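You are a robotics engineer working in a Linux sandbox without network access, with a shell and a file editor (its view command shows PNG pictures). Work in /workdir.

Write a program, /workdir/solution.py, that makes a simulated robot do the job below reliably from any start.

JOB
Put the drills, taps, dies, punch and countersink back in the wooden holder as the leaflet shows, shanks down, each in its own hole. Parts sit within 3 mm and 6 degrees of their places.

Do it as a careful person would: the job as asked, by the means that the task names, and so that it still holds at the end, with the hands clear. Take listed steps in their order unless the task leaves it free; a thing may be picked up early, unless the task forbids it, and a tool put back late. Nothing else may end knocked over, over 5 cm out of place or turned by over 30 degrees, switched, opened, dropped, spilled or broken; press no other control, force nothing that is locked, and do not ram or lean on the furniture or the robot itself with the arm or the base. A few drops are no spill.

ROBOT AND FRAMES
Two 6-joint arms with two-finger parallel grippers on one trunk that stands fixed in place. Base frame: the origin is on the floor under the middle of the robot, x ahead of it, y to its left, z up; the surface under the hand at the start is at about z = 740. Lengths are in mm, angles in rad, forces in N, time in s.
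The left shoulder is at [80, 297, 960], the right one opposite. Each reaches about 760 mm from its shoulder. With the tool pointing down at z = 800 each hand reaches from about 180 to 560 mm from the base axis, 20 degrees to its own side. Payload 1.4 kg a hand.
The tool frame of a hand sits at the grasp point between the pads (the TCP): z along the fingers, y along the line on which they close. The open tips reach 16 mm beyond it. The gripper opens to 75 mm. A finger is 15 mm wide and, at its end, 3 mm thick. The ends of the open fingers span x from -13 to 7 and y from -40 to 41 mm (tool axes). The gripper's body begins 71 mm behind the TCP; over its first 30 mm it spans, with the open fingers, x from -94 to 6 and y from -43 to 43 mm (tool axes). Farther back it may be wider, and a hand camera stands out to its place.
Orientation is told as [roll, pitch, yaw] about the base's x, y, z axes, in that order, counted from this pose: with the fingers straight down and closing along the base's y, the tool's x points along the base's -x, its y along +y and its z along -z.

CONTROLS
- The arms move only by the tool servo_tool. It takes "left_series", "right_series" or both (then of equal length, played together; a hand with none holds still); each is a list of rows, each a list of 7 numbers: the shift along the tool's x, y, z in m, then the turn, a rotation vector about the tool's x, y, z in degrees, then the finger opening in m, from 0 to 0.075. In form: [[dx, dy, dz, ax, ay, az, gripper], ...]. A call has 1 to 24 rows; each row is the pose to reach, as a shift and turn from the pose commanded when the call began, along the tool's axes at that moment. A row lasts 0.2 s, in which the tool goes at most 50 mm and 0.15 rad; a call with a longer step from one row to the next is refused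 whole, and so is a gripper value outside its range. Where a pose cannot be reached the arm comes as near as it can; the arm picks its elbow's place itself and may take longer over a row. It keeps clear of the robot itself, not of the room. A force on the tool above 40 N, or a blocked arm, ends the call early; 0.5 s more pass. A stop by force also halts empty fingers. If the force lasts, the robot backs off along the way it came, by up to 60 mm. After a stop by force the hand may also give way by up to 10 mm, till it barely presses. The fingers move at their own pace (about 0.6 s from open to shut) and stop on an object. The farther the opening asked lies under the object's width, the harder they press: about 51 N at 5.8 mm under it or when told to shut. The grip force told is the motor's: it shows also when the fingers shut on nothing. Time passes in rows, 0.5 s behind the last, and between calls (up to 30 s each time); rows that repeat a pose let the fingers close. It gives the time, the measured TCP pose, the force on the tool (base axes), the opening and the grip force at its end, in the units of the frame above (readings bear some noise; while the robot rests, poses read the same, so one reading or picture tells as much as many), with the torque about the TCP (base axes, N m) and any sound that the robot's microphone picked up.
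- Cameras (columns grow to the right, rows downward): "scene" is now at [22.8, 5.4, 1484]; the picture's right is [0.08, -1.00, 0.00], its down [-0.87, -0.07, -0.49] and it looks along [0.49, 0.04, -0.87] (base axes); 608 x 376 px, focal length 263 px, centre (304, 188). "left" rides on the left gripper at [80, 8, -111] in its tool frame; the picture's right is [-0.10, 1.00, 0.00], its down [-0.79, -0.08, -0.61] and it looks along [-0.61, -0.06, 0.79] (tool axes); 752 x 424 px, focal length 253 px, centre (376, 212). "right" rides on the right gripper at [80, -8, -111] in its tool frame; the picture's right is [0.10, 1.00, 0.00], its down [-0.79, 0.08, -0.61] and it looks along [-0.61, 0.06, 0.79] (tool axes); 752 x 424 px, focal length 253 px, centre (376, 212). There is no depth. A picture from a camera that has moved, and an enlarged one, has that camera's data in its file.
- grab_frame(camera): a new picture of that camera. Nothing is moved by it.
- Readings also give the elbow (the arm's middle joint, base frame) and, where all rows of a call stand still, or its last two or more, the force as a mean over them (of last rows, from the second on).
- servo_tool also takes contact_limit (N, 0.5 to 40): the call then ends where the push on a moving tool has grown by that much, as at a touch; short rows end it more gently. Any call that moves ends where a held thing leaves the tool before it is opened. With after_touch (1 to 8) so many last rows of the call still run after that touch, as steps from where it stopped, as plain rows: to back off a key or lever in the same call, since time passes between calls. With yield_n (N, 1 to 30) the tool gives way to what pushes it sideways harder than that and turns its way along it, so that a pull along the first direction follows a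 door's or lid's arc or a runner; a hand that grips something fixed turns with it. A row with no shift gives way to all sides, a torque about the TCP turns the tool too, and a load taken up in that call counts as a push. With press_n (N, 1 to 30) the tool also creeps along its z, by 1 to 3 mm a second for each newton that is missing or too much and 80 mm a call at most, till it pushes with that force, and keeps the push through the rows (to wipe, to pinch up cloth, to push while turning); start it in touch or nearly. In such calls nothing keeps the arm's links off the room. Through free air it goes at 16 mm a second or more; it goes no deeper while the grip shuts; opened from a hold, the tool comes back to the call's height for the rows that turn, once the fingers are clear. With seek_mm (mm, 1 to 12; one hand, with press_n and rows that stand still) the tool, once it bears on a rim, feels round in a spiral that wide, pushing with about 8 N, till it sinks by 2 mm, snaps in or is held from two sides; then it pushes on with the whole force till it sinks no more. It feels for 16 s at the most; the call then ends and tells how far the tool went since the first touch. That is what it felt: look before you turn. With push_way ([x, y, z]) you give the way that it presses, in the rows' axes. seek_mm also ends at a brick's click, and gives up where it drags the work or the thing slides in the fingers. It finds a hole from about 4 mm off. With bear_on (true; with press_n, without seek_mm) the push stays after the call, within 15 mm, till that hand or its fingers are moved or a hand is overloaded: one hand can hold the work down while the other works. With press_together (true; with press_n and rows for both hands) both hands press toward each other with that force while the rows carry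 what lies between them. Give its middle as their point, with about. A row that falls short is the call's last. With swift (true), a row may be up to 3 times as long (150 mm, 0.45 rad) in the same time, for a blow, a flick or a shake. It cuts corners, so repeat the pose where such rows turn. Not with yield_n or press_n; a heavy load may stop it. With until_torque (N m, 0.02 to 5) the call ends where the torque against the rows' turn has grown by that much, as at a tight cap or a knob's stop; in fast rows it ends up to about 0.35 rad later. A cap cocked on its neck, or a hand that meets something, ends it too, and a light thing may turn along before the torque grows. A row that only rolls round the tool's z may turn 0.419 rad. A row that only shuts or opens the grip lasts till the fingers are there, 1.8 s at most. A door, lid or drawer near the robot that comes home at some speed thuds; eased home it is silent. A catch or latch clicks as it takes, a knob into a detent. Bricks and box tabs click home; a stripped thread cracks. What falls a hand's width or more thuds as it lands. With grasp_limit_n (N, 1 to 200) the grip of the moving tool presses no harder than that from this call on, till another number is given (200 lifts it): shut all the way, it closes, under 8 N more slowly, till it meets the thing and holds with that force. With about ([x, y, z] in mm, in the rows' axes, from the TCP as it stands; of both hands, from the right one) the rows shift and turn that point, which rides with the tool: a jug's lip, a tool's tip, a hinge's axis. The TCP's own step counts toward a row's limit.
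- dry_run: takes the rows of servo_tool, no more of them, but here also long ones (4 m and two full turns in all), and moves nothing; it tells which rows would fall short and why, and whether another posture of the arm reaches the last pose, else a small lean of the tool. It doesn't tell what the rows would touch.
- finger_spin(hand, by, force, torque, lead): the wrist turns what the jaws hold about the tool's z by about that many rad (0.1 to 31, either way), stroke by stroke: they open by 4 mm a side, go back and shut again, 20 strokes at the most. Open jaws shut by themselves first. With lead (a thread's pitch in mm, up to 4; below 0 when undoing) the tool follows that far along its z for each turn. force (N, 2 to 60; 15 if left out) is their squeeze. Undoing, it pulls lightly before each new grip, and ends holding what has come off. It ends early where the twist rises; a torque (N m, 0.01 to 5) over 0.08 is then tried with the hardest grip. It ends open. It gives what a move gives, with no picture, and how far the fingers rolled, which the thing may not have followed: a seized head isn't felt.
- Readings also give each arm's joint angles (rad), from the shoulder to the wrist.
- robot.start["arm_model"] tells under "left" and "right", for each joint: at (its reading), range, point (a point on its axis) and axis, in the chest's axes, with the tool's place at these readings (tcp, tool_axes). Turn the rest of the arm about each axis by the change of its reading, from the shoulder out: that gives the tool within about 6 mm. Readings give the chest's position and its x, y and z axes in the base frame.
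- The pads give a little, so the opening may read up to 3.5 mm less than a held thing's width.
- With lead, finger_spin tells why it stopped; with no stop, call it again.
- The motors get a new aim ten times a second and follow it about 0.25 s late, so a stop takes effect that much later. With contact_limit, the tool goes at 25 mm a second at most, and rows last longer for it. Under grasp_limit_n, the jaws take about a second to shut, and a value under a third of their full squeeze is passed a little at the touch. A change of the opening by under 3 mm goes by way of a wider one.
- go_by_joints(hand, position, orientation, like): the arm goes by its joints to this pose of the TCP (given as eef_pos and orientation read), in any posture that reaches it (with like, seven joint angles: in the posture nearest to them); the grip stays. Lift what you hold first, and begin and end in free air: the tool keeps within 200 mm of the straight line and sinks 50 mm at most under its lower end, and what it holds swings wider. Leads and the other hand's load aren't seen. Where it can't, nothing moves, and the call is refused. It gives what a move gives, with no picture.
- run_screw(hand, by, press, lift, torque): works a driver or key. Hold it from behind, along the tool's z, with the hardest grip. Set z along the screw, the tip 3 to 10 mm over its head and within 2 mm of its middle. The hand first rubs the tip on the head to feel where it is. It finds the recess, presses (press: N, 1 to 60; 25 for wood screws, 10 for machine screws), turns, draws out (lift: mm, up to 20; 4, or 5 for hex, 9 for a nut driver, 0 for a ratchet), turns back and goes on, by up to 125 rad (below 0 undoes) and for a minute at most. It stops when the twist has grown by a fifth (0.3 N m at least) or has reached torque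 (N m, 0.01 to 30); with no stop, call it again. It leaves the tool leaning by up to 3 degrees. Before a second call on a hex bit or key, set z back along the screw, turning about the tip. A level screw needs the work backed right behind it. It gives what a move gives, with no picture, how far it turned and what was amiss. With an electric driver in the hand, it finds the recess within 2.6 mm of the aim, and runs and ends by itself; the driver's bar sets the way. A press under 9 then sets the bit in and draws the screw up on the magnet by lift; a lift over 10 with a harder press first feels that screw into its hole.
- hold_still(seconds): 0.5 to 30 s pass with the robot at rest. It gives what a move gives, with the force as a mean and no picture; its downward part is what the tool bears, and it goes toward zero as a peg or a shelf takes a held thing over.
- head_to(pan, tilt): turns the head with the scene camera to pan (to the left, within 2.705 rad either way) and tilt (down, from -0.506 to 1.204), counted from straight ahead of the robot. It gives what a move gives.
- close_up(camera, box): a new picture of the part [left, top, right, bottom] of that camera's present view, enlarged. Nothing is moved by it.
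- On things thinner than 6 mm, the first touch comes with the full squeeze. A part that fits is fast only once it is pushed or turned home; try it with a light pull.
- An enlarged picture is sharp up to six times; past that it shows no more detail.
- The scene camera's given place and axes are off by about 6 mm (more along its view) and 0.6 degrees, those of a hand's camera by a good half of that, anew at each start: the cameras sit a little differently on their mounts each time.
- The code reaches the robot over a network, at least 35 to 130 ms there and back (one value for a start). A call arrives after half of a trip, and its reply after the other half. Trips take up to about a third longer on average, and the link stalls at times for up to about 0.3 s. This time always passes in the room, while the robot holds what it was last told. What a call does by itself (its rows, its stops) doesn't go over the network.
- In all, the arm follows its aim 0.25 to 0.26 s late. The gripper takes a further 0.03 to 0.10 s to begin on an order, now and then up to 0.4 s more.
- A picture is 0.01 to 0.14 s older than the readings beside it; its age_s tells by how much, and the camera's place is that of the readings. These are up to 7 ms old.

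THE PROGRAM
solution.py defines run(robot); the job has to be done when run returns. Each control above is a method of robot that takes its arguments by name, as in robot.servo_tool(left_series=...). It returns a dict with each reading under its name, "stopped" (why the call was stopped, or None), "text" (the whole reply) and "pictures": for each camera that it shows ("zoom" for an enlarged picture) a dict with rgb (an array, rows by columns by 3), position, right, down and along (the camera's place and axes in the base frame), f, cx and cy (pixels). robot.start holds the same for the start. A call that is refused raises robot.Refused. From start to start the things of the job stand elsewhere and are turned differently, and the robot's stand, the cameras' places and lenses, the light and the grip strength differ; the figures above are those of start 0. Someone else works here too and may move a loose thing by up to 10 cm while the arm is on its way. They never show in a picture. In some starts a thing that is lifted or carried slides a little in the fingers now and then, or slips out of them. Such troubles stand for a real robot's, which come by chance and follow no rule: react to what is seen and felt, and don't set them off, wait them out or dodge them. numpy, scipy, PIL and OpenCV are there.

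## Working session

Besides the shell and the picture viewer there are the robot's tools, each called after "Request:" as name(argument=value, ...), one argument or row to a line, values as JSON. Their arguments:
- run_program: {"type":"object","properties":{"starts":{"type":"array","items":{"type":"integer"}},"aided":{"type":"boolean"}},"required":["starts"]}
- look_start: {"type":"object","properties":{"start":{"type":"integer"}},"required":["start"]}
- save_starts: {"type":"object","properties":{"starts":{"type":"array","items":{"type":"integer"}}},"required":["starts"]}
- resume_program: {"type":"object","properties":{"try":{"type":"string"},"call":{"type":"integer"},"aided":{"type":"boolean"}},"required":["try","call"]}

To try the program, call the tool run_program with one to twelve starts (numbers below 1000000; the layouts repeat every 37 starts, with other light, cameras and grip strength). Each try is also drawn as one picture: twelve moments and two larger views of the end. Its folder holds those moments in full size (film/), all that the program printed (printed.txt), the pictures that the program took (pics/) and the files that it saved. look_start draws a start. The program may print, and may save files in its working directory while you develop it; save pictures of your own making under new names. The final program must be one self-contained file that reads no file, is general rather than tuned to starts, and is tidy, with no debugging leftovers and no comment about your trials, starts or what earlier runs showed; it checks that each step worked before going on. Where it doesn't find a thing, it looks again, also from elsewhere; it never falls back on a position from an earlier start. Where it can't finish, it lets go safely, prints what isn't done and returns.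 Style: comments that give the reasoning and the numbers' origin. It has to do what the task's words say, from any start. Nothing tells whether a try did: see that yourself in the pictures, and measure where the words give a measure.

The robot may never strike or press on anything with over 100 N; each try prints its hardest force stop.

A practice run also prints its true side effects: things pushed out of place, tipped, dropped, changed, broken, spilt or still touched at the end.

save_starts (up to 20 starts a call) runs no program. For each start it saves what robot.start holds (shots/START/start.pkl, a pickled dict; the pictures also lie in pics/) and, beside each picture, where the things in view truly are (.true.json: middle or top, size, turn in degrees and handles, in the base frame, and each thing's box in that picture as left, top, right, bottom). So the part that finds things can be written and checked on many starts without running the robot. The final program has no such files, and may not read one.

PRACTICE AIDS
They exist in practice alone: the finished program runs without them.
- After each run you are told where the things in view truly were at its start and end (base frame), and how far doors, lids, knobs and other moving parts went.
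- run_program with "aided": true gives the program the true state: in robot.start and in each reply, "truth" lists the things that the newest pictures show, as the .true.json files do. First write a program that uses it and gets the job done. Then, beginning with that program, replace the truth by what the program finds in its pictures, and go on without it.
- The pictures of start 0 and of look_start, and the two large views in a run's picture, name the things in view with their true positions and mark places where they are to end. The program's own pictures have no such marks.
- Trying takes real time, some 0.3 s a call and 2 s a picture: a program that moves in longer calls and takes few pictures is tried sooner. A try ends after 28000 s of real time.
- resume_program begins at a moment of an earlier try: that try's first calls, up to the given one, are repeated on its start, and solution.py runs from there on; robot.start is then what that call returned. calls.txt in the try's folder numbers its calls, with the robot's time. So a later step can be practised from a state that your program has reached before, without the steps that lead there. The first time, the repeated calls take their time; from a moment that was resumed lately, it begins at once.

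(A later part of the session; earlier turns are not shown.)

```bash
cd /workdir/dev; cat src/60_moves.py
```

```text
# ---------------------------------------------------------------------------------------
# Planning: how to hold a part, from where to look, and by which way to go
# ---------------------------------------------------------------------------------------

PINCH = np.array([1.5, 0.0, 12.5])      # a part's axis runs through here, between the tips
FINGER_HEEL = np.array([6.0, 0.0, 16.0])    # the lowest point of a leaning finger
PICK_ROOM, RELEASE_ROOM = 15.0, 8.0     # how much wider than the part the fingers open
ARMS_APART = 25.0


class Setback(Exception):
    """A step did not work out; what is known of the things has been brought up to date."""


def grip_heights(part):
    """How high over the part's foot the fingers may end: over the holder when it is home, and
    on the part's thickest stretch. A low die is only started into its pocket."""
    if part.kind == "die":
        return [min(0.4 * part.length, 6.0)]
    highest = {"drill": part.length - 24, "tap": part.length - 18, "punch": 48, "countersink": 31}[part.kind]
    return np.unique([min(highest, part.depth + 14), highest])[::-1]


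def nominal_hold(lean, height):
    """The pose in the tool's frame of an upright part that is gripped with that lean."""
    axes = hand_axes(0, lean)
    return inverse(frame(axes, (-(axes @ PINCH)[0], 0, height - (axes @ FINGER_HEEL)[2])))


def upright(hold, foot, heading):
    """The tool's pose that stands a part, held at `hold`, upright on `foot`."""
    along = hold[:3, 2]
    forward = unit(np.cross((0, 1, 0), along))
    axes = turn([0, 0, np.radians(heading)]) @ np.array([forward, np.cross(along, forward), along])
    return frame(axes, foot - axes @ hold[:3, 3])


class Obstacles:
    """The things as they stand now, but for some. Slim parts count as points against the
    gripper's solids, and the large things as solids against its skin."""

    def __init__(self, bench, but=()):
        things = [thing for thing in bench.things() if thing not in but]
        self.large = [(inverse(thing.pose), thing.solids) for thing in things if not isinstance(thing, Part)]
        self.points = np.vstack([np.zeros((0, 3))] + [carry(thing.pose, thing.skin) for thing in things
                                                      if isinstance(thing, Part)])

    def clearance(self, arm, pose, angles, opening, enough, laden=False):
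        """The least distance of the arm from them (with its load if laden), up to `enough`."""
        bodies = [(pose, gripper_solids(round(opening)), gripper_skin(round(opening)))]
        if laden and arm.load:
            bodies.append((pose @ arm.hold, arm.load.solids, arm.load.skin))
        links = arm.balls(angles)[0][2:LINK_BALLS]
        least = min(arm.off_trunk(angles, opening, enough), cdist(links, self.points).min(initial=np.inf) - LINK_RADIUS)
        for back, solids in self.large:
            for solid in solids:
                least = min(least, solid.clearance(carry(back, links), LINK_RADIUS + enough) - LINK_RADIUS)
        for body, own_solids, skin in bodies:
            for solids, points in [(own_solids, carry(inverse(body), self.points)),
                                   *((solids, carry(back @ body, skin)) for back, solids in self.large)]:
                least = min(least, *(solid.clearance(points, enough) for solid in solids))
        return least


class Planner:
    def __init__(self, bench):
        self.bench = bench

    def other(self, arm):
        return next(other for other in self.bench.arms if other is not arm)

    def apart(self, arm, angles, others=None):
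        """The distance of the arm at these angles from the other one, in any of its postures."""
        other = self.other(arm)
        centres, radii = arm.balls(angles)
        balls = [other.balls(posture) for posture in others or [other.angles]]
        return min((cdist(centres, far) - radii[:, None] - far_radii).min() for far, far_radii in balls)

    # --- grips ---

    def stance(self, arm, part, hold, foot, opening, obstacles=None):
        """The best heading at which the arm can stand the part on `foot` or take it from there,
        going straight down and up. Gives a score, which is negative if there is none, and it."""
        obstacles = obstacles or Obstacles(self.bench, [part])
        ahead = arm.heading_to(foot)
        # A die's grip is meant to come near what it stands on, so that much is let off.
        lifts = (6 if part.kind == "die" else 0, 25, 70)
        best = (-1.0, ahead)
        for swing in sorted(steps(70, 10), key=abs):
            ceiling, score, angles = 17 - abs(swing) / 20, np.inf, None
            for lift in lifts:
                if min(score, ceiling) <= best[0]:
                    break
                pose = upright(hold, foot + lift * UP, ahead + swing)
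                angles, room = arm.angles_for(pose, angles)
                clear = obstacles.clearance(arm, pose, angles, opening, 9) if room > 0.03 else 0
                # Room of 9 mm and 0.2 rad is all that the errors of a move can use up.
                score = min(score, ceiling - 9 + clear - 20 * max(0.2 - room, 0) if clear > 2.5 else -1)
                if any(solid.hides((pose @ arm.mount)[:3, 3], foot[None], 8)[0] for solid in arm.trunk):
                    score = min(score, 0.5)
            if min(score, ceiling) > best[0]:
                best = (score, ahead + swing)
        return best

    def grip(self, part, start, goal):
        """The best arm, hold and heading to take the part from start to goal, or None."""
        obstacles, width = Obstacles(self.bench, [part]), 2 * part.radius
        best = (-20.0, None)
        for arm in sorted(self.bench.arms, key=lambda arm: norm(start - arm.base)):
            # An arm that reaches far across leaves the other one no room to watch.
            crossing = max(0, -start[1] * np.sign(arm.base[1]) - 40) / 30
            # At 30 degrees the hand's camera sees the foot well and the body clears the pegs.
            for lean in (30, 40, 20, 50, 55, 10, 60, 0):
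                for height in grip_heights(part):
                    hold, cost = nominal_hold(lean, height), abs(lean - 30) / 10 + crossing
                    if 17 - cost <= best[0]:
                        continue
                    there = self.stance(arm, part, hold, goal, width + RELEASE_ROOM, obstacles)[0]
                    if there > 0 and there - cost > best[0]:
                        here, heading = self.stance(arm, part, hold, start, width + PICK_ROOM, obstacles)
                        if here > 0 and min(here, there) - cost > best[0]:
                            best = (min(here, there) - cost, (arm, hold, heading))
        trace("grip", part.name, best[0], best[1] and (best[1][0].side, np.array([np.degrees(np.arcsin(-best[1][1][0, 2])), best[1][2]])))
        return best[1]

    def staging_spot(self, part, later):
        """A free spot to which the part can be taken now, and from which it can be taken home
        when things stand as in `later`, a context in which they do."""
        bench = self.bench
        spots = bench.free_spots(30, part.radius + 35, but=part)
        local = carry(inverse(bench.holder.pose), spots)
        spots = spots[(local[:, 0] > -185) & (local[:, 0] < 0)]
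        farthest = np.max([np.linalg.norm(spots - arm.base, axis=1) for arm in bench.arms], axis=0)
        for spot in spots[np.argsort(farthest)][:40:3]:
            if self.grip(part, part.pose[:3, 3], spot):
                with later():
                    if self.grip(part, spot, bench.seat_of(part) - part.depth * UP):
                        return spot
        return None

    # --- looking ---

    def viewpoint(self, arm, points, distance, slant, across=None):
        """A pose from which the arm's camera sees the points, as nearly as can be from that
        distance and that many degrees off the vertical, and not along the heading `across`."""
        target, obstacles = points.mean(axis=0), Obstacles(self.bench)
        options = lattice(distance * np.array([1, 1.2, 1.45]), (15, 30, 45, 55, 65), steps(45, 15))
        costs = options[:, 0] / 80 + np.abs(options[:, 1] - slant) / 15 + np.abs(options[:, 2]) / 25
        for far, slant, swing in options[np.argsort(costs)]:
            heading = arm.heading_to(target) + swing
            eye = target - far * hand_axes(heading, slant)[:, 2]
            axes = hand_axes(heading, slant - 20)       # the fingers begin 28 degrees off the tool's z
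            pose = frame(axes, eye - axes @ arm.mount[:3, 3])
            angles, room = arm.angles_for(pose)
            # That high, the fingers also clear the tallest drill if it has not been found yet.
            if (room > 0.1 and pose[2, 3] > BENCH_Z + 140 and self.apart(arm, angles) > ARMS_APART + 15
                    and self.sees(arm, pose, points, across)
                    and obstacles.clearance(arm, pose, angles, 60, 25) >= 25):
                return pose
        return None

    def sees(self, arm, pose, points, across=None):
        """Whether the arm's camera, with the tool at pose, has the points in clear view. To add
        to a view along the heading `across`, it has to look from the side, and not too steeply."""
        eye = (pose @ arm.mount)[:3, 3]
        sight = points.mean(axis=0) - eye
        x, y, z = unit(sight) @ pose[:3, :3]
        aside = across is None or abs(np.sin(bearing(sight) - np.radians(across))) > 0.6 and sight[2] > -0.8 * norm(sight)
        return (aside and norm(sight) < 470 and 0.15 < -x / z < 0.48 and abs(y / z) < 0.5
                and self.bench.in_sight(eye, points, [arm, self.other(arm).load]).all())

    # --- ways ---

    def route(self, arm, goal, opening, shy):
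        """Corners of a way to goal: straight up, across, and straight down; also the postures
        along it. It keeps off the other arm if shy. None if there is no way."""
        start, obstacles = arm.pose(), Obstacles(self.bench, [arm.load])
        least = min(ARMS_APART / 2, self.apart(arm, arm.angles) - 8) if shy else -np.inf

        def raised(pose, level):
            """Straight above it, as near to that height as the arm reaches."""
            lifts = np.arange(max(level - pose[2, 3], 0), 0, -12)
            return next((higher for higher in (shifted(pose, lift * UP) for lift in lifts)
                         if arm.angles_for(higher)[1] > 0.02), pose)

        for margin, rise, pull in lattice((16, 8), np.arange(0, 200, 24), (0, 60, -60, 130)):
            level = min(start[2, 3], goal[2, 3]) + rise
            first, last = raised(start, level), raised(goal, level)
            corners = [first, *(nudged(first, share * offset(first, last)) for share in (0.25, 0.75)), last]
            for corner in corners[1:3]:
                corner[:3, 3] += pull * unit((arm.base - corner[:3, 3]) * [1, 1, 0])
                corner[2, 3] = max(corner[2, 3], level)
            # Straight above a grip or a viewpoint there is no less room than at it.
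            legs = [(pose, False) for pose in poses_along([start, first], 40)]
            legs += [(pose, True) for pose in (first, *poses_along(corners, 16))]
            legs += [(pose, False) for pose in poses_along([last, goal], 40)]
            postures = [arm.angles]
            for pose, across in legs:
                angles, room = arm.angles_for(pose, postures[-1])
                if (room < 0 or self.apart(arm, angles) < least
                        or across and obstacles.clearance(arm, pose, angles, opening, margin, True) < margin):
                    break
                postures.append(angles)
            else:
                return corners, postures
        return None

    def travel(self, arm, goal, opening=None, onward=()):
        """Take the tool to goal. An idle other arm makes way, also for the poses `onward`."""
        opening = arm.opening if opening is None else opening
        widest, busy = max(opening, arm.gap), self.other(arm).load is not None
        route = self.route(arm, goal, widest, shy=busy)
        if route and not busy:
            route[1].extend(arm.angles_for(pose, route[1][-1])[0] for pose in onward)
        if route and not busy and min(self.apart(arm, angles) for angles in route[1]) < ARMS_APART:
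            self.make_way(self.other(arm), route[1])
            route = self.route(arm, goal, widest, shy=True)
        if not route:
            raise Setback("there is no free way")
        self.follow(arm, route[0], goal, opening)

    def follow(self, arm, corners, goal, opening):
        """Each leg is a move of its own, so that no corner is cut."""
        if corners[0][2, 3] - arm.pose()[2, 3] > 3:
            self.move(arm, corners[0])
        self.move(arm, *corners[1:], opening=opening)
        if corners[-1][2, 3] - goal[2, 3] > 3:
            self.move(arm, goal)

    def make_way(self, arm, postures):
        """Draw the arm back to its own side, clear of those postures of the other arm."""
        obstacles = Obstacles(self.bench)
        for height, reach, swing in lattice((220, 170), (270, 220), (-15, 5, 25, 50)):
            heading = swing * np.sign(arm.base[1])
            spot = arm.base + turn([0, 0, np.radians(heading)]) @ (reach, 0, 0)
            goal = frame(hand_axes(heading, 5), (*spot[:2], BENCH_Z + height))
            angles, room = arm.angles_for(goal)
            if (room > 0 and self.apart(arm, angles, postures) > ARMS_APART + 10
                    and obstacles.clearance(arm, goal, angles, arm.gap, 16) >= 16):
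                route = self.route(arm, goal, arm.gap, shy=True)
                if route:
                    return self.follow(arm, route[0], goal, arm.opening)

    @staticmethod
    def move(arm, *targets, **options):
        if not arm.move(*targets, **options):
            raise Setback(f"the {arm.side} arm was stopped: {arm.stopped}")
```

```bash
cd /workdir/dev; cat src/70_job.py
```

```text
# ---------------------------------------------------------------------------------------
# The job
# ---------------------------------------------------------------------------------------

# Spots in the holder's frame that are looked at, in turn, for things that are missing.
SEARCH_SPOTS = ((-40, 170), (-120, -330), (60, -330), (90, -90), (-150, -60), (90, 150), (-140, 280))


class Job:
    def __init__(self, robot):
        self.robot = robot
        self.bench = Bench(robot)
        self.planner = Planner(self.bench)

    # --- finding things ---

    def find_holder(self):
        """Spread the hands high over the bench, then take the likeliest holder that the hands'
        cameras confirm."""
        bench = self.bench
        for ahead, aside, lean in ((290, 230, 5), (260, 330, 15), (330, 150, 10)):
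            for arm in bench.arms:
                spot = (ahead, aside * np.sign(arm.base[1]), BENCH_Z + 230)
                self.planner.move(arm, frame(hand_axes(0, lean), spot), opening=60)
                arm.find_fingers()
            views = [arm.picture() for arm in bench.arms]
            scene = View(self.robot.grab_frame(camera="scene")["pictures"]["scene"])
            for source in (scene, *views):
                for _, bench.holder.pose in sorted(bench.holder_candidates(source), key=lambda c: -c[0])[:2]:
                    oriented = [(arm, view) for arm, view in zip(bench.arms, views) if bench.orient(arm, view, True)]
                    for arm, view in oriented:
                        bench.take_stock(arm, view)
                    if oriented:
                        return True
        return False

    def search(self, parts):
        """Look over the bench from near by until these parts are found."""
        bench, planner = self.bench, self.planner
        for spot in SEARCH_SPOTS:
            if all(part.place for part in parts):
                return
            point = carry(bench.holder.pose, [(*spot, 10)])
            for arm in sorted(bench.arms, key=lambda arm: norm(point - arm.base)):
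                pose = planner.viewpoint(arm, point, 300, 30)
                if pose is not None:
                    planner.travel(arm, pose, 60)
                    arm.find_fingers()
                    bench.take_stock(arm, bench.look(arm))
                    break

    def sight(self, arm, part, level):
        """Measure the part from the hand that is about to take it. Someone may have moved it."""
        bench = self.bench
        view = bench.look(arm, carry(part.pose, (0, 0, min(part.length, 20))), 2)
        if part.place == "rack":
            if bench.rack not in view.anchors:
                view = bench.look(arm)
                bench.cover_grippers(view)
                bench.find_rack(view)
                raise Setback("the rack is not where it was")
        else:
            if len(bench.visible(view, part)) < 20:
                return
            share, part.pose, error, spread = bench.examine(arm, view, part, part.pose, level)
            if share > 0.45:
                arm.error, arm.spread = error, spread
            else:
                part.place = part.pose = None
                raise Setback(f"the {part.name} is not where it was")

    # --- taking a part ---

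    def pick(self, part, goal):
        """Take the part in a way that lets it be put on `goal`. Gives the arm that has it."""
        bench, planner = self.bench, self.planner
        grip = planner.grip(part, part.pose[:3, 3], goal)
        if not grip:
            raise Setback(f"no hand can take the {part.name}")
        arm, hold, heading = grip

        def over(lift):
            return upright(hold, part.pose[:3, 3] + lift * UP, heading)

        clear = part.length - carry(inverse(hold), FINGER_HEEL)[2] + 22     # fingers over its top
        planner.travel(arm, over(clear), 2 * part.radius + PICK_ROOM, onward=[over(0)])
        bench.look(arm)
        self.sight(arm, part, 3)
        if norm(offset(arm.pose(), over(clear))[:2]) > 2:
            planner.move(arm, over(clear - 8))
        allowed = np.array([1.5, 0.2 * part.length]) if part.kind == "die" else np.array([2.0, 4.0])
        for attempt in range(5):
            planner.move(arm, over(12), over(0), row_mm=12)
            self.sight(arm, part, 1.2)
            miss = offset(arm.pose(), over(0))
            trace("pick miss", miss[:3], np.degrees(miss[3:]))
            if np.all(np.array([norm(miss[:2]), abs(miss[2])]) < allowed * (1 + attempt / 5)):
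                break
        else:
            raise Setback(f"the fingers do not come to rest at the {part.name}")
        arm.grip(0, rows=4)
        trace("gap", part.name, arm.gap)
        if not self.holds(arm, part):
            arm.grip(2 * part.radius + PICK_ROOM)
            raise Setback(f"the {part.name} is not between the fingers")
        arm.load, arm.hold, part.place = part, inverse(arm.pose()) @ part.pose, "hand"
        arm.hold[1, 3] -= carry(arm.hold, carry(inverse(hold), PINCH))[1]      # the jaws centre it
        planner.move(arm, shifted(arm.pose(), (RACK_TOP + 5) * UP), row_mm=10)
        return arm

    @staticmethod
    def holds(arm, part):
        """The pads give, so the gap may read up to 3.5 mm under the part's width."""
        return -4.5 < arm.gap - 2 * part.radius < 2

    # --- putting it down ---

    def post_watcher(self, arm, spot, heading):
        """Have the other hand's camera look at the spot from the side. Gives the arms that see it."""
        planner, watcher = self.planner, self.planner.other(arm)
        points = spot + np.outer((4, 12, 22), UP)
        if not planner.sees(watcher, watcher.pose(), points, heading):
            pose = planner.viewpoint(watcher, points, 290, 55, heading)
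            if pose is None:
                return [arm]
            planner.travel(watcher, pose, 60)
            self.bench.look(watcher)
        return [watcher, arm]

    def views_of_load(self, arm, lookers):
        foot = (arm.pose() @ arm.hold)[:3, 3]
        return [self.bench.look(looker, foot, np.clip(norm(looker.camera()[:3, 3] - foot) / 90, 2.5, 4))
                for looker in lookers]

    def fit_load(self, arm, views, pose, spread, above=-1.0):
        """Fit the held part to the views, and note how it sits in the fingers if they show it."""
        pose, _, share, _ = self.bench.measure(views, arm.load, pose, spread, 2, above)
        trace("load", self.bench.shares, offset(arm.pose() @ arm.hold, pose)[:3], np.degrees(offset(arm.pose() @ arm.hold, pose)[3:5]))
        if share > 0.3:
            arm.hold = inverse(arm.pose()) @ pose
        return share > 0.3

    def gauge(self, arm, lookers):
        """Measure afresh how the part sits in the fingers. It may have swung about the line
        between the pads, or slid, so such poses are tried before each fit: first for its axis,
        then along that for its end."""
        bench, part, views = self.bench, arm.load, self.views_of_load(arm, lookers)
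        pose = arm.pose() @ arm.hold
        models = [bench.visible(view, part, pose) for view in views]

        def likeliest(poses, width, costs, toll=0.0):
            scores = sum(scan(view, edges, poses, width, toll) for view, edges in zip(views, models))
            return poses[np.argmax(scores - costs)]

        swings, slides = lattice(np.radians(steps(30, 1.5)), np.arange(-4.5, 7, 1.5)).T
        turns = np.array([frame(turn([0, a, 0]), PINCH - turn([0, a, 0]) @ PINCH) for a in swings])
        poses = arm.pose() @ turns @ arm.hold @ flat_frames(np.outer(slides, -UP), 0)
        pose = likeliest(poses, 1.5, 0.2 * np.abs(swings) + 0.002 * np.abs(slides))
        shifts = lattice(steps(3, 1), steps(3, 1), steps(3, 1))
        pose = likeliest(flat_frames(shifts, 0) @ pose, 1.0, 0.005 * np.linalg.norm(shifts, axis=1))
        if part.kind != "die":
            pose = bench.measure(views, part, pose, doubt(2, 0.1, 0.03), 2, above=6)[0]
            models = [part.profile(carry(inverse(pose), view.eye)) for view in views]
            for view in views:
                bench.cover_grippers(view)
                # The dark hole right under it would pass for more of its shank.
                view.cover(circle_edge(bench.seat_of(part), part.shank + 2, ANY, 12)[:, :3])
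            slides = np.arange(-10, 25, 0.5)
            poses = pose @ flat_frames(np.outer(slides, -UP), 0)
            pose = likeliest(poses, 0.7, 0.001 * np.abs(slides), 0.25 if part.kind == "tap" else 0.5)
        if not self.fit_load(arm, views, pose, doubt(2, 1, 0.03)):
            raise Setback(f"the {part.name} cannot be made out in the fingers")

    def track(self, arm, lookers):
        """Where the held part's foot is, or None if the part has shifted in the fingers. The
        foot's rim is not used, as it cannot be told from the hole's close under it."""
        views = self.views_of_load(arm, lookers)
        if self.fit_load(arm, views, arm.pose() @ arm.hold, doubt(0.4, 0.2, 0.004), above=2.0):
            return (arm.pose() @ arm.hold)[:3, 3]
        return None

    def lower(self, arm, mouth):
        """Let the part down in short steps, so that it presses only lightly if it meets the rim,
        where the soft arm would skid. Gives whether it went in."""
        part = arm.load
        depth = min(part.depth, carry(inverse(arm.hold), FINGER_HEEL)[2])
        foot = (arm.pose() @ arm.hold)[:3, 3] - mouth
        for step in (foot[2] + 6, 12, 12, 12):
            self.planner.move(arm, shifted(arm.pose(), -min(step, foot[2] + depth + 3) * UP), row_mm=5, touching=True)
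            self.bench.look(arm, mouth, 2.5)
            foot = (arm.pose() @ arm.hold)[:3, 3] - mouth
            trace("sunk", foot, arm.force)
            if norm(foot[:2]) > 2.0:
                return False
            if -foot[2] > 0.8 * depth:
                break
        return -foot[2] > 0.4 * depth

    def insert(self, arm):
        """Bring the held part over its hole, line it up by sight, and let it down into it."""
        bench, planner, part = self.bench, self.planner, arm.load
        mouth = bench.seat_of(part)
        opening = 2 * part.radius + RELEASE_ROOM
        score, heading = planner.stance(arm, part, arm.hold, mouth - part.depth * UP, opening)

        def over(lift):
            return upright(arm.hold, mouth + lift * UP, heading)

        planner.travel(arm, over(25), onward=[over(-part.depth)])
        bench.look(arm)
        lookers = self.post_watcher(arm, mouth, heading)
        self.gauge(arm, lookers)
        # The base joint has backlash, so it is always brought in from the same side.
        aside = 5 * np.cross(UP, unit((mouth - arm.base) * [1, 1, 0]))
        for attempt in range(14):
            planner.move(arm, shifted(over(20), aside), over(12), over(4), row_mm=8)
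            foot = self.track(arm, lookers)
            if foot is None:
                planner.move(arm, over(25))
                self.gauge(arm, lookers)
                continue
            miss = foot - mouth
            trace("hover miss", miss)
            if norm(miss[:2]) > min(1.0 + 0.1 * attempt, 1.5):
                continue
            if self.lower(arm, mouth):
                break
            planner.move(arm, shifted(arm.pose(), 30 * UP))
            self.gauge(arm, lookers)
        else:
            raise Setback(f"the {part.name} does not go into its hole")
        self.release(arm, opening)
        part.place, part.pose = "seat", bench.holder.pose @ frame(None, part.seat - part.depth * UP)
        planner.move(arm, shifted(arm.pose(), 30 * UP), row_mm=12)
        self.check(part, lookers)

    def check(self, part, lookers):
        """See that the part sits in its place."""
        bench = self.bench
        views = [bench.look(looker, bench.seat_of(part), 2.5) for looker in lookers]
        pose, _, share, _ = bench.measure(views, part, part.pose, doubt(1, 3, 0.05), 3)
        step = offset(part.pose, pose)
        trace("check", part.name, bench.shares, step[:3], np.degrees(step[3:5]))

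    def release(self, arm, opening):
        arm.grip(opening, rows=3)
        arm.load = arm.hold = None

    def recover(self):
        """After a setback: if a part has left the fingers, look whether it fell into a hole."""
        bench = self.bench
        for arm in bench.arms:
            part = arm.load
            if part and ("left the tool" in str(arm.stopped) or not self.holds(arm, part)):
                trace("LOST", part.name, carry(inverse(bench.holder.pose), (arm.pose() @ arm.hold)[:3, 3]), arm.gap)
                self.release(arm, 2 * part.radius + PICK_ROOM)
                part.place = part.pose = None
                self.planner.move(arm, shifted(arm.pose(), 30 * UP))
                bench.look(arm)
                if part.racked:
                    pose = bench.rack.pose @ frame(None, part.slot)
                    view = bench.look(arm, carry(pose, 30 * UP), 2)
                    score = scan(view, bench.visible(view, part, pose), pose[None], 2)[0]
                    trace("in slot", score)
                    if score > 0.5:
                        part.place = "rack"
                self.planner.travel(arm, frame(hand_axes(0, 5), (290, 230 * np.sign(arm.base[1]), BENCH_Z + 230)), 60)
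                self.robot.grab_frame(camera="scene")
                for looker in bench.arms:
                    bench.look(looker)

    def put_back(self, part):
        for attempt in range(5):
            try:
                if part.place is None:
                    self.search([part])
                if part.place is None:
                    return
                if part.place != "hand":
                    self.pick(part, self.bench.seat_of(part) - part.depth * UP)
                self.insert(next(arm for arm in self.bench.arms if arm.load))
                return
            except Setback as setback:
                trace("SETBACK", str(setback))
                self.recover()
        if part.place == "hand":
            raise Setback("giving up")

    def work(self):
        self.find_holder()
        self.search(self.bench.parts)
        for part in self.bench.parts:
            self.put_back(part)


def run(robot):
    Job(robot).work()
```

```bash
cd /workdir/dev; cat build.sh harness.py drops.py dropdata.py off.py lost.py sub.py tr.sh ov.py util.py t13.py; ls ../runs | tail -30
```

```text
#!/bin/bash
cd /workdir; cat dev/src/*.py > dev/lib.py; cp dev/lib.py solution.py
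[ -n "$1" ] && cat "$1" >> solution.py
python3 -m py_compile solution.py


# ---- dev harness ----
import sys, copy, pickle, time, traceback, json
_run = run
class Counted:
    def __init__(s, r): s.r = r; s.n = 0; s.start = r.start; s.Refused = r.Refused; s.clock = 0
    def __getattr__(s, name):
        f = getattr(s.r, name)
        def g(*a, **k):
            s.n += 1; out = f(*a, **k); s.clock = out.get('clock', s.clock)
            if 'truth' in out and name in ('grab_frame','close_up'): TRUTH[s.n] = out['truth']
            if out.get('stopped'): trace('STOPPED', s.n, out['stopped'])
            t = out.get('text', '')
            for l in t.splitlines():
                if any(w in l.lower() for w in ('sound', 'thud', 'click', 'short', 'heard')): trace('TEXT', s.n, l[:200])
            return out
        return g
LOG = []; TRUTH = {}; DUMPS = []
def snap(b):
    return dict(things={getattr(t,'name',type(t).__name__):(t.pose, getattr(t,'place',None), t.spread) for t in (b.holder,b.rack,b.leaflet,*b.parts)},
                arms=[dict({k:v for k,v in vars(a).items() if k in ('angles','error','spread','gap','opening','mount','hold','aim','told','mount_share')}, load=a.load and a.load.name) for a in b.arms])
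def run(robot):
    R = Counted(robot); t0 = time.time()
    _trace = globals()['trace']
    globals()['trace'] = lambda *a: _trace(f'#{R.n}', *a)
    _pic, _meas = Arm.picture, Bench.measure
    def pic(self, *a, **k):
        v = _pic(self, *a, **k); v.n = R.n; return v
    def meas(self, views, thing, *a, **k):
      out = _meas(self, views, thing, *a, **k)
      for view in views:
        e = self.visible(view, thing, out[0])
        LOG.append((getattr(view, 'n', -1), view.camera, getattr(thing, 'name', 'rack'), out[0], out[2], carry(out[0], e.points).astype('f4')))
      return out
    Arm.picture, Bench.measure = pic, meas
    _vol = Job.views_of_load
    def vol(self, arm, lookers):
        views = _vol(self, arm, lookers)
        DUMPS.append((sys._getframe(1).f_code.co_name, arm.side, [(v.n, v.camera) for v in views], copy.deepcopy(snap(self.bench))))
        return views
    Job.views_of_load = vol
    _ex = Bench.examine
    def ex(self, arm, view, part, rough, level):
        if level < 4: DUMPS.append(('examine', arm.side, [(view.n, view.camera)], copy.deepcopy(snap(self)), part.name))
        self.seen = rough
        out = _ex(self, arm, view, part, rough, level)
        LOG.append((view.n, view.camera, part.name, self.seen, out[0], carry(self.seen, self.visible(view, part, self.seen).points).astype('f4')))
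        return out
    Bench.examine = ex
    _init = Job.__init__; J = []
    def init(self, r): _init(self, r); J.append(self)
    Job.__init__ = init
    try: _run(R)
    except BaseException as e:
        TRACE.append(traceback.format_exc()); print('EXC', repr(e)[:150])
    finally:
        open('trace.txt', 'w').write('\n'.join(TRACE) + '\n')
        b = J[0].bench
        pickle.dump((LOG, b.holder.pose), open('log.pkl', 'wb'))
        pickle.dump((DUMPS, TRUTH, snap(b)), open('dumps.pkl', 'wb'))
        print('calls', R.n, 'clock', round(R.clock), 'real', round(time.time() - t0), 'seated', sum(p.place == 'seat' for p in b.parts), 'setbacks', sum('SETBACK' in l for l in TRACE), 'lost', sum('LOST' in l for l in TRACE))


# ---- dev: provoke drops ----
import random
DROP = dict(chance=0.55, left=None, rng=random.Random())
_play = Arm.play
def play(self, aims, opening=None, **o):
    part = self.load
    if part is not None and DROP.get('part') is not part:
        DROP['part'] = part
        DROP['left'] = DROP['rng'].choice([2, 2, 2, 3, 4, 4, 5]) if part.name not in DROP and DROP['rng'].random() < DROP['chance'] * (0.5 if part.kind == 'die' else 1) else None
    if part is not None and DROP['left'] is not None and opening in (None, 0) and not o:
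        DROP['left'] -= 1
        if DROP['left'] == 0:
            DROP['left'] = None; DROP[part.name] = 1
            k = DROP['rng'].randrange(len(aims))
            if k: _play(self, aims[:k], opening)
            _play(self, (aims[k:k + 2] + [aims[-1]])[:2], 2 * part.radius + 3.5)
            _play(self, [self.aim] * 2, 0)
            self.stopped = 'left the tool (provoked)'; trace('PROVOKED', part.name)
            return
    _play(self, aims, opening, **o)
Arm.play = play

def recover(self):
    bench, planner = self.bench, self.planner
    for arm in bench.arms:
        part = arm.load
        if part and ("left the tool" in str(arm.stopped) or not self.holds(arm, part)):
            was = arm.pose() @ arm.hold
            trace("LOST", part.name, carry(inverse(bench.holder.pose), was[:3, 3]), arm.gap)
            self.release(arm, 2 * part.radius + PICK_ROOM)
            part.place = part.pose = None; part.skip = True
            planner.move(arm, shifted(arm.pose(), 40 * UP))
            spot = np.array([[*was[:2, 3], BENCH_Z + 36]])
            shots = []
            for looker, slant in ((arm, 15), (planner.other(arm), 45), (arm, 45)):
                pose = planner.viewpoint(looker, spot, 300, slant)
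                if pose is None: continue
                try: planner.travel(looker, pose, 60)
                except Setback: continue
                vs = [bench.look(looker), bench.look(looker, spot[0], 2)]
                DUMPS.append(('lost', looker.side, [(v.n, v.camera) for v in vs], copy.deepcopy(snap(bench)), part.name, was))
            self.robot.grab_frame(camera="scene")
Job.recover = recover
def put_back(self, part):
    for attempt in range(4):
        try:
            if getattr(part, 'skip', 0): return
            if part.place is None: self.search([part])
            if part.place is None: return
            if part.place != "hand": self.pick(part, self.bench.seat_of(part) - part.depth * UP)
            self.insert(next(arm for arm in self.bench.arms if arm.load)); return
        except Setback as setback:
            trace("SETBACK", str(setback)); self.recover()
    for arm in self.bench.arms:
        if arm.load: arm.stopped = 'left the tool'; self.recover()
Job.put_back = put_back
# offline helpers: rebuild a Bench from a dump
from util import *
from ov import getview
import glob
class FakeRobot:
    def __init__(s,start): s.start=start
def load(run):
    run=glob.glob(f'/workdir/runs/{run}')[0]
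    D,T,S=pickle.load(open(run+'/dumps.pkl','rb')); return run,D,T,S
_st={}
def bench_of(run,snap):
    s=int(run.split('start')[-1])%37
    if s not in _st: _st[s]=Bench(FakeRobot(pickle.load(open(f'/workdir/shots/{s}/start.pkl','rb'))))
    B=_st[s]; names={getattr(t,'name',type(t).__name__):t for t in (B.holder,B.rack,B.leaflet,*B.parts)}
    for n,(pose,place,spread) in snap['things'].items():
        t=names[n]; t.pose=None if pose is None else pose.copy(); t.spread=spread
        if isinstance(t,Part): t.place=place
    for a,d in zip(B.arms,snap['arms']):
        for k,v in d.items(): setattr(a,k,v.copy() if hasattr(v,'copy') else v)
        a.load=names.get(d['load'])
    B.names=names
    J=Job.__new__(Job); J.bench=B; J.planner=Planner(B); B.things()
    return B,J
TN=dict(zip(['6.8 mm drill','8.5 mm drill','10.2 mm drill','14 mm drill','M8 tap','M10 tap','M12 tap','M16 tap','M8 die','M10 die','M12 die','M16 die','punch','countersink'],
  [f'{a} {b}' for b in ('twist drill','thread tap','thread die') for a in ('smallest','small','large','largest')]+['red dot punch','gold countersink']))
def true_of(T,n,name):
    return next((t for t in T.get(n,[]) if t['name']==TN[name]),None)
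from off import *
RUNS=[f'023_start{s}' for s in (8,9,10,11,12,2)]
def lost_cases(runs=RUNS):
    for r in runs:
        run,D,T,S=load(r); by={}
        for d in D:
            if d[0]=='lost': by.setdefault(d[4],[]).append(d)
        for name,ds in by.items():
            n=ds[0][2][0][0]; t=next((true_of(T,k,name) for k in range(n,n+16) if true_of(T,k,name)),None)
            # true holder frame from final truth: known offsets
            yield run,name,ds,t
HT=json.load(open('/workdir/dev/holders.json'))
if __name__=='__main__':
    ims=[]
    for run,name,ds,t in lost_cases():
        if t['tilt']<45: continue
        v=getview(run,*ds[0][2][0]); c=v.project(np.array(t['centre'])); im=draw(v,[],2); c=(c*2).astype(int)
        im=np.ascontiguousarray(np.pad(im,((110,110),(110,110),(0,0)))[c[1]:c[1]+220,c[0]:c[0]+220]); cv2.putText(im,run[-2:]+' '+name,(3,14),0,.45,(255,0,0),1); ims.append(im)
    save(grid(ims,6)); print(list(HT.items())[:3] if isinstance(HT,dict) else HT[:3])
def sub(p,*pairs):
    p='/workdir/dev/src/'+p if '/' not in p else p
    s=open(p).read()
    for a,b in pairs:
        assert a in s,(p,a)
        s=s.replace(a,b)
    open(p,'w').write(s)
def between(p,a,b,new):
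    p='/workdir/dev/src/'+p
    s=open(p).read(); i=s.index(a); j=s.index(b,i) if b else len(s)
    open(p,'w').write(s[:i]+new+s[j:])
#!/bin/bash
# tr.sh RUN [from-pattern]: compact trace
grep -v "^ " /workdir/runs/$1*/trace.txt | sed -n "/${2:-grip}/,\$p" | grep -v "orient" | cut -c1-${3:-110}
# ov.py RUNDIR scale cols n[:name][:crop]... : overlays of logged measurements
from util import *
import glob
from PIL import Image
def getview(run,n,cam=None):
    calls=[int(l.split()[0]) for l in open(run+'/calls.txt') if 'close_up' in l or 'grab_frame' in l]
    f=sorted(glob.glob(f'{run}/pics/*.png'),key=lambda f:int(f.split('/')[-1].split('_')[0]))[3:][calls.index(n)]; j=json.load(open(f[:-4]+'.json'))
    j['rgb']=np.array(Image.open(f).convert('RGB')); v=View(j)
    if cam is not None: v.camera=cam
    return v
if __name__=='__main__':
    run=glob.glob(f'/workdir/runs/{sys.argv[1]}*')[0]; LOG,H=pickle.load(open(run+'/log.pkl','rb')); sc=float(sys.argv[2]); ims=[]
    for a in sys.argv[4:]:
        n,name,crop=(a.split(':')+['',''])[:3]; n=int(n); E=[e for e in LOG if e[0]==n and name in e[2]]
        v=getview(run,n,E[-1][1] if E else None); im=draw(v,[(E[-1][5],(255,0,0))] if E else [],sc,.8)
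        if crop and E:
            c=(v.project(E[-1][5]).mean(0)*sc).astype(int); h=int(int(crop)*sc); im=im[max(0,c[1]-h):c[1]+h,max(0,c[0]-h):c[0]+h]
        im=np.ascontiguousarray(im); cv2.putText(im,str(n),(3,14),0,.5,(0,0,255),1); ims.append(im)
    save(grid(ims,int(sys.argv[3])))
import sys,pickle,json
sys.path.insert(0,'/workdir/dev')
from lib import *
np.set_printoptions(linewidth=200,suppress=True,precision=2)
def mkview(d):
    v=View.__new__(View); v.__dict__.update(d); v.rgb=v.rgb.astype('f4')
    smooth = cv2.GaussianBlur(v.rgb, (0, 0), 0.7)
    v.channels = np.dstack([smooth.mean(axis=2), smooth[..., 2], smooth[..., 0] - smooth[..., 2]])
    return v
def draw(v,sets,scale=2,gamma=.7):
    im=cv2.resize(((v.rgb/255)**gamma*255).astype('u1'),None,fx=scale,fy=scale,interpolation=cv2.INTER_CUBIC)
    for P,c in sets:
        for p in (v.project(P)+.5)*scale-.5:
            if abs(p).max()<5000: cv2.circle(im,tuple(np.round(p*16).astype(int)),12,c,-1,cv2.LINE_AA,4)
    return im
def save(im,name='/workdir/dev/m.png'): cv2.imwrite(name,np.ascontiguousarray(im[...,::-1]))
def grid(ims,cols):
    h=max(i.shape[0] for i in ims);w=max(i.shape[1] for i in ims)
    W=np.zeros((h*((len(ims)+cols-1)//cols),w*cols,3),'u1')
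    for k,i in enumerate(ims): W[h*(k//cols):h*(k//cols)+i.shape[0],w*(k%cols):w*(k%cols)+i.shape[1]]=i
    return W
# kinematic dry test of the job logic (no vision, perfect arms)
from t10 import *
import traceback
class V0: anchors=[]
def fake(s):
    B=world(s); J=Job.__new__(Job); J.bench=B; J.planner=Planner(B); J.stats=dict(moves=0,solo=0,way=0,minclear=99,minapart=999)
    if 'leaflet' not in truth(s): B.leaflet.pose=B.holder.pose@frame(None,(100,-100,0))
    for a in B.arms:
        def move(*targets,opening=None,a=a,**k):
            J.stats['moves']+=1
            if opening is not None: a.opening=a.gap=opening
            for p in poses_along([a.pose(),*targets],20):
                a.angles,room=a.angles_for(p,a.angles)
                if room<0: raise RuntimeError('unreachable')
                J.stats['minapart']=min(J.stats['minapart'],round(J.planner.apart(a,a.angles)))
            return True
        def grip(opening,a=a,**k):
            a.opening=opening; a.gap=opening or 2*J.cur.radius-1
        a.move,a.grip=move,grip
        a.move(frame(hand_axes(0,5),(290,230*np.sign(a.base[1]),970)),opening=60)
    J.stats['minapart']=999
    B.look=lambda *a,**k:V0; J.sight=lambda *a:None
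    def gauge(arm,lookers,slid=False):
        J.stats['solo']+=slid and len(lookers)<2
        return arm.pose()@arm.hold
    J.gauge=lambda a,l:gauge(a,l,True); J.track=lambda a,l:gauge(a,l)[:3,3]; J.check=lambda *a:True
    mw=J.planner.make_way
    def make_way(*a): J.stats['way']+=1; return mw(*a)
    J.planner.make_way=make_way
    return J
if __name__=='__main__':
  for s in map(int,sys.argv[1:]):
    J=fake(s); t=time.time(); o=[]
    for p in J.bench.parts:
        if p.place is None: continue
        J.cur=p
        try: J.put_back(p)
        except Exception as e:
            tb=traceback.extract_tb(e.__traceback__); o.append(f"{p.name}: {e} @{[f.name for f in tb[2:-1]]}")
            for a in J.bench.arms: a.load=a.hold=None; a.gap=a.opening=30; a.angles=a.angles_for(frame(hand_axes(0,5),(290,230*np.sign(a.base[1]),970)))[0]
            p.place='seat'; p.pose=frame(None,J.bench.seat_of(p)-p.depth*UP)
    print(s,*[f'{k} {v}' for k,v in J.stats.items() if k!='minclear'],round(time.time()-t),o,flush=True)
014_start25
014_start27
014_start3
014_start32
014_start35
014_start6
015_start0
016_start0
017_start0
018_start0
019_start0
020_start0
020_start1
020_start3
020_start4
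021_start1
021_start3
021_start4
022_start1
022_start3
022_start4
022_start5
022_start6
022_start7
023_start10
023_start11
023_start12
023_start2
023_start8
023_start9
```

```bash
cd /workdir/dev; export OMP_NUM_THREADS=1; ./build.sh dev/harness.py; cat t10.py t18.py; python3 t18.py; python3 lost.py
```

```text
# offline planning over all layouts, from true positions
from t7 import *
H=json.load(open('holders2.json')); H['6']=[474,135,0]
PEG=dict(zip(['14 mm drill','10.2 mm drill'],['largest twist drill','large twist drill']))
def world(s):
    r=Fake(); r.start=pickle.load(open(f'/workdir/shots/{s}/start.pkl','rb')); B=Bench(r); T=truth(s)
    h=H[str(s)]; B.holder.pose=flat_frame(h[0],h[1],740,np.radians(h[2]))
    a,b=[np.array(T[n]['centre'][:2]) for n in PEG.values()]; R=flat_frame(0,0,740,bearing(b-a)); R[:2,3]=(a+b)/2-R[:2,:2]@(0,21); B.rack.pose=R
    L=T.get('leaflet'); 
    B.leaflet.pose=flat_frame(*L['centre'][:2],740,np.radians(L['yaw']+90))@frame(None,(-60.5,0,0)) if L else B.holder.pose@frame(None,(62,-100,0))
    for p in B.parts:
        if p.slot is not None: p.place='rack'
        elif NAMES[p.name] in T: p.place='bench'; p.pose=flat_frame(*T[NAMES[p.name]]['centre'][:2],740)
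    B.things(); return B
if __name__=='__main__':
  for s in map(int,sys.argv[1:]):
    B=world(s); P=Planner(B); t=time.time(); o=[]
    for p in B.parts:
        if p.place is None: o.append('?'); continue
        seat=B.seat_of(p)-p.depth*UP
        g=P.grip(p,p.pose[:3,3],seat); sc=float(lib.TRACE[-1].split(p.name)[1].split()[0])
        o.append(f"{g[0].side[0]}{np.degrees(np.arcsin(-g[1][0,2])):.0f}:{sc:.0f}" if g else 'NONE')
        p.place='seat'; p.pose=frame(None,seat)
    print(s,' '.join(o),round(time.time()-t),flush=True)
from off import *
for r in sys.argv[1:]:
    run,D,T,S=load(r); H=S['things']['Holder'][0]; seen=set(); print('==',r,H[:3,3].round())
    for d in D:
        if d[0]!='lost' or d[4] in seen: continue
        seen.add(d[4]); n=d[2][0][0]; t=next((true_of(T,k,d[4]) for k in range(n,n+16) if true_of(T,k,d[4])),None)
        was=carry(inverse(H),d[5][:3,3]).round()
        print(n,d[4],'from',was,'->',t and (carry(inverse(H),t['centre']).round(),'tilt',t['tilt'],'dist',round(norm(np.array(t['centre'])[:2]-d[5][:2,3]))))
[('0', [396.0, 82.0, 0]), ('1', [508.0, 78.0, 0]), ('2', [364.9461761308376, 418.0243866176395, 45])]
```

```bash
cd /workdir/dev; export OMP_NUM_THREADS=1; python3 t18.py 023_start8 023_start9 023_start10 023_start11 023_start12 023_start2
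```

```text
== 023_start8 [560. 137. 740.]
35 14 mm drill from [-125.  143.   61.] -> (array([-91., 128.,  32.]), 'tilt', 90, 'dist', 38)
62 10.2 mm drill from [ 44. -99.  60.] -> (array([  32., -101.,   52.]), 'tilt', 0, 'dist', 12)
116 6.8 mm drill from [ 13. 150.  61.] -> (array([  2., 147.,  42.]), 'tilt', 0, 'dist', 12)
139 punch from [-44. 175.  63.] -> (array([-55., 170.,  49.]), 'tilt', 0, 'dist', 12)
200 M12 tap from [   2. -100.   57.] -> (array([  15., -123.,   38.]), 'tilt', 88, 'dist', 27)
262 M8 tap from [ 0. -0. 34.] -> (array([ 10., -16.,  36.]), 'tilt', 88, 'dist', 19)
348 M12 die from [-107. -122.   56.] -> (array([-117., -126.,    7.]), 'tilt', 0, 'dist', 11)
== 023_start9 [452. 128. 740.]
37 14 mm drill from [  46. -154.   43.] -> (array([  42., -196.,   39.]), 'tilt', 90, 'dist', 42)
63 10.2 mm drill from [ 59. 108.  85.] -> (array([122.,  60.,   5.]), 'tilt', 90, 'dist', 79)
88 8.5 mm drill from [-87.  83.  57.] -> (array([-85., 136.,  29.]), 'tilt', 90, 'dist', 53)
112 6.8 mm drill from [45. -1. 55.] -> (array([40.,  7., 45.]), 'tilt', 0, 'dist', 9)
134 punch from [-14. 152.  85.] -> (array([-56., 169.,  30.]), 'tilt', 90, 'dist', 45)
194 M12 tap from [  6. -78.  56.] -> (array([  6., -34.,  38.]), 'tilt', 88, 'dist', 45)
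247 M8 tap from [-23.  72.  55.] -> (array([-41.,  41.,   4.]), 'tilt', 88, 'dist', 36)
272 countersink from [ -15. -196.   81.] -> (array([ -49., -156.,   42.]), 'tilt', 0, 'dist', 53)
== 023_start10 [545.  82. 740.]
74 10.2 mm drill from [ -4. 122.  84.] -> (array([69., 61.,  5.]), 'tilt', 90, 'dist', 96)
106 8.5 mm drill from [ 43. -42.  46.] -> (array([ 47., -44.,  47.]), 'tilt', 0, 'dist', 5)
168 punch from [-78. 161. 110.] -> (array([ 68., 215.,   5.]), 'tilt', 90, 'dist', 156)
226 M12 tap from [-20.  86.  60.] -> (array([-17.,  83.,  43.]), 'tilt', 6, 'dist', 5)
256 M10 tap from [  1. -44.  41.] -> (array([ 15., -31.,  37.]), 'tilt', 88, 'dist', 20)
279 M8 tap from [-118.  185.   58.] -> (array([-111.,  187.,   33.]), 'tilt', 5, 'dist', 8)
314 M16 die from [ -59. -400.   57.] -> (array([ -56., -398.,    9.]), 'tilt', 0, 'dist', 4)
337 M12 die from [ -22. -279.   56.] -> (array([ -27., -279.,    7.]), 'tilt', 0, 'dist', 5)
365 M10 die from [-47. -46.  43.] -> (array([-43., -43.,  20.]), 'tilt', 0, 'dist', 5)
400 M8 die from [-47.   1.  33.] -> (array([-34.,   6.,  24.]), 'tilt', 0, 'dist', 13)
== 023_start11 [450. 132. 740.]
57 14 mm drill from [  47. -156.   36.] -> (array([  28., -200.,   39.]), 'tilt', 90, 'dist', 47)
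338 countersink from [   1. -211.   55.] -> (array([ -32., -333.,    9.]), 'tilt', 82, 'dist', 126)
402 M12 die from [-46. -99.  46.] -> (array([-46., -94.,  26.]), 'tilt', 12, 'dist', 5)
== 023_start12 [599.  82. 740.]
57 14 mm drill from [  46. -158.   35.] -> (array([  43., -154.,   62.]), 'tilt', 0, 'dist', 4)
83 10.2 mm drill from [  2. 142.  48.] -> (array([ -1., 143.,  49.]), 'tilt', 0, 'dist', 3)
172 punch from [-85. 169.  88.] -> (array([-84., 170.,  49.]), 'tilt', 0, 'dist', 2)
231 M12 tap from [   3. -100.   57.] -> (array([-69., -11.,  25.]), 'tilt', 87, 'dist', 114)
252 M10 tap from [-42. 155.  64.] -> (array([-43., 154.,  40.]), 'tilt', 4, 'dist', 2)
283 M8 tap from [-1. -0. 35.] -> (array([ 19., -16.,  36.]), 'tilt', 88, 'dist', 25)
692 M8 die from [-45.   1.  27.] -> (array([-44.,   3.,  32.]), 'tilt', 4, 'dist', 2)
== 023_start2 [363. 415. 740.]
112 10.2 mm drill from [ 40.  40. 104.] -> (array([ 36., 101.,  44.]), 'tilt', 0, 'dist', 61)
136 8.5 mm drill from [ 29. -23.  58.] -> (array([-43., -10.,  24.]), 'tilt', 90, 'dist', 73)
224 M16 tap from [-17. 126.  60.] -> (array([117., 144.,   8.]), 'tilt', 90, 'dist', 135)
288 M10 tap from [  2. -48.  37.] -> (array([ -1., -49.,  43.]), 'tilt', 0, 'dist', 2)
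322 M8 tap from [ 4.  4. 51.] -> (array([ 0., -3., 36.]), 'tilt', 0, 'dist', 7)
345 countersink from [ 66. -80.  82.] -> (array([ 89., -78.,   9.]), 'tilt', 82, 'dist', 24)
491 M10 die from [-101. -327.   57.] -> (array([-106., -318.,    5.]), 'tilt', 0, 'dist', 11)
```

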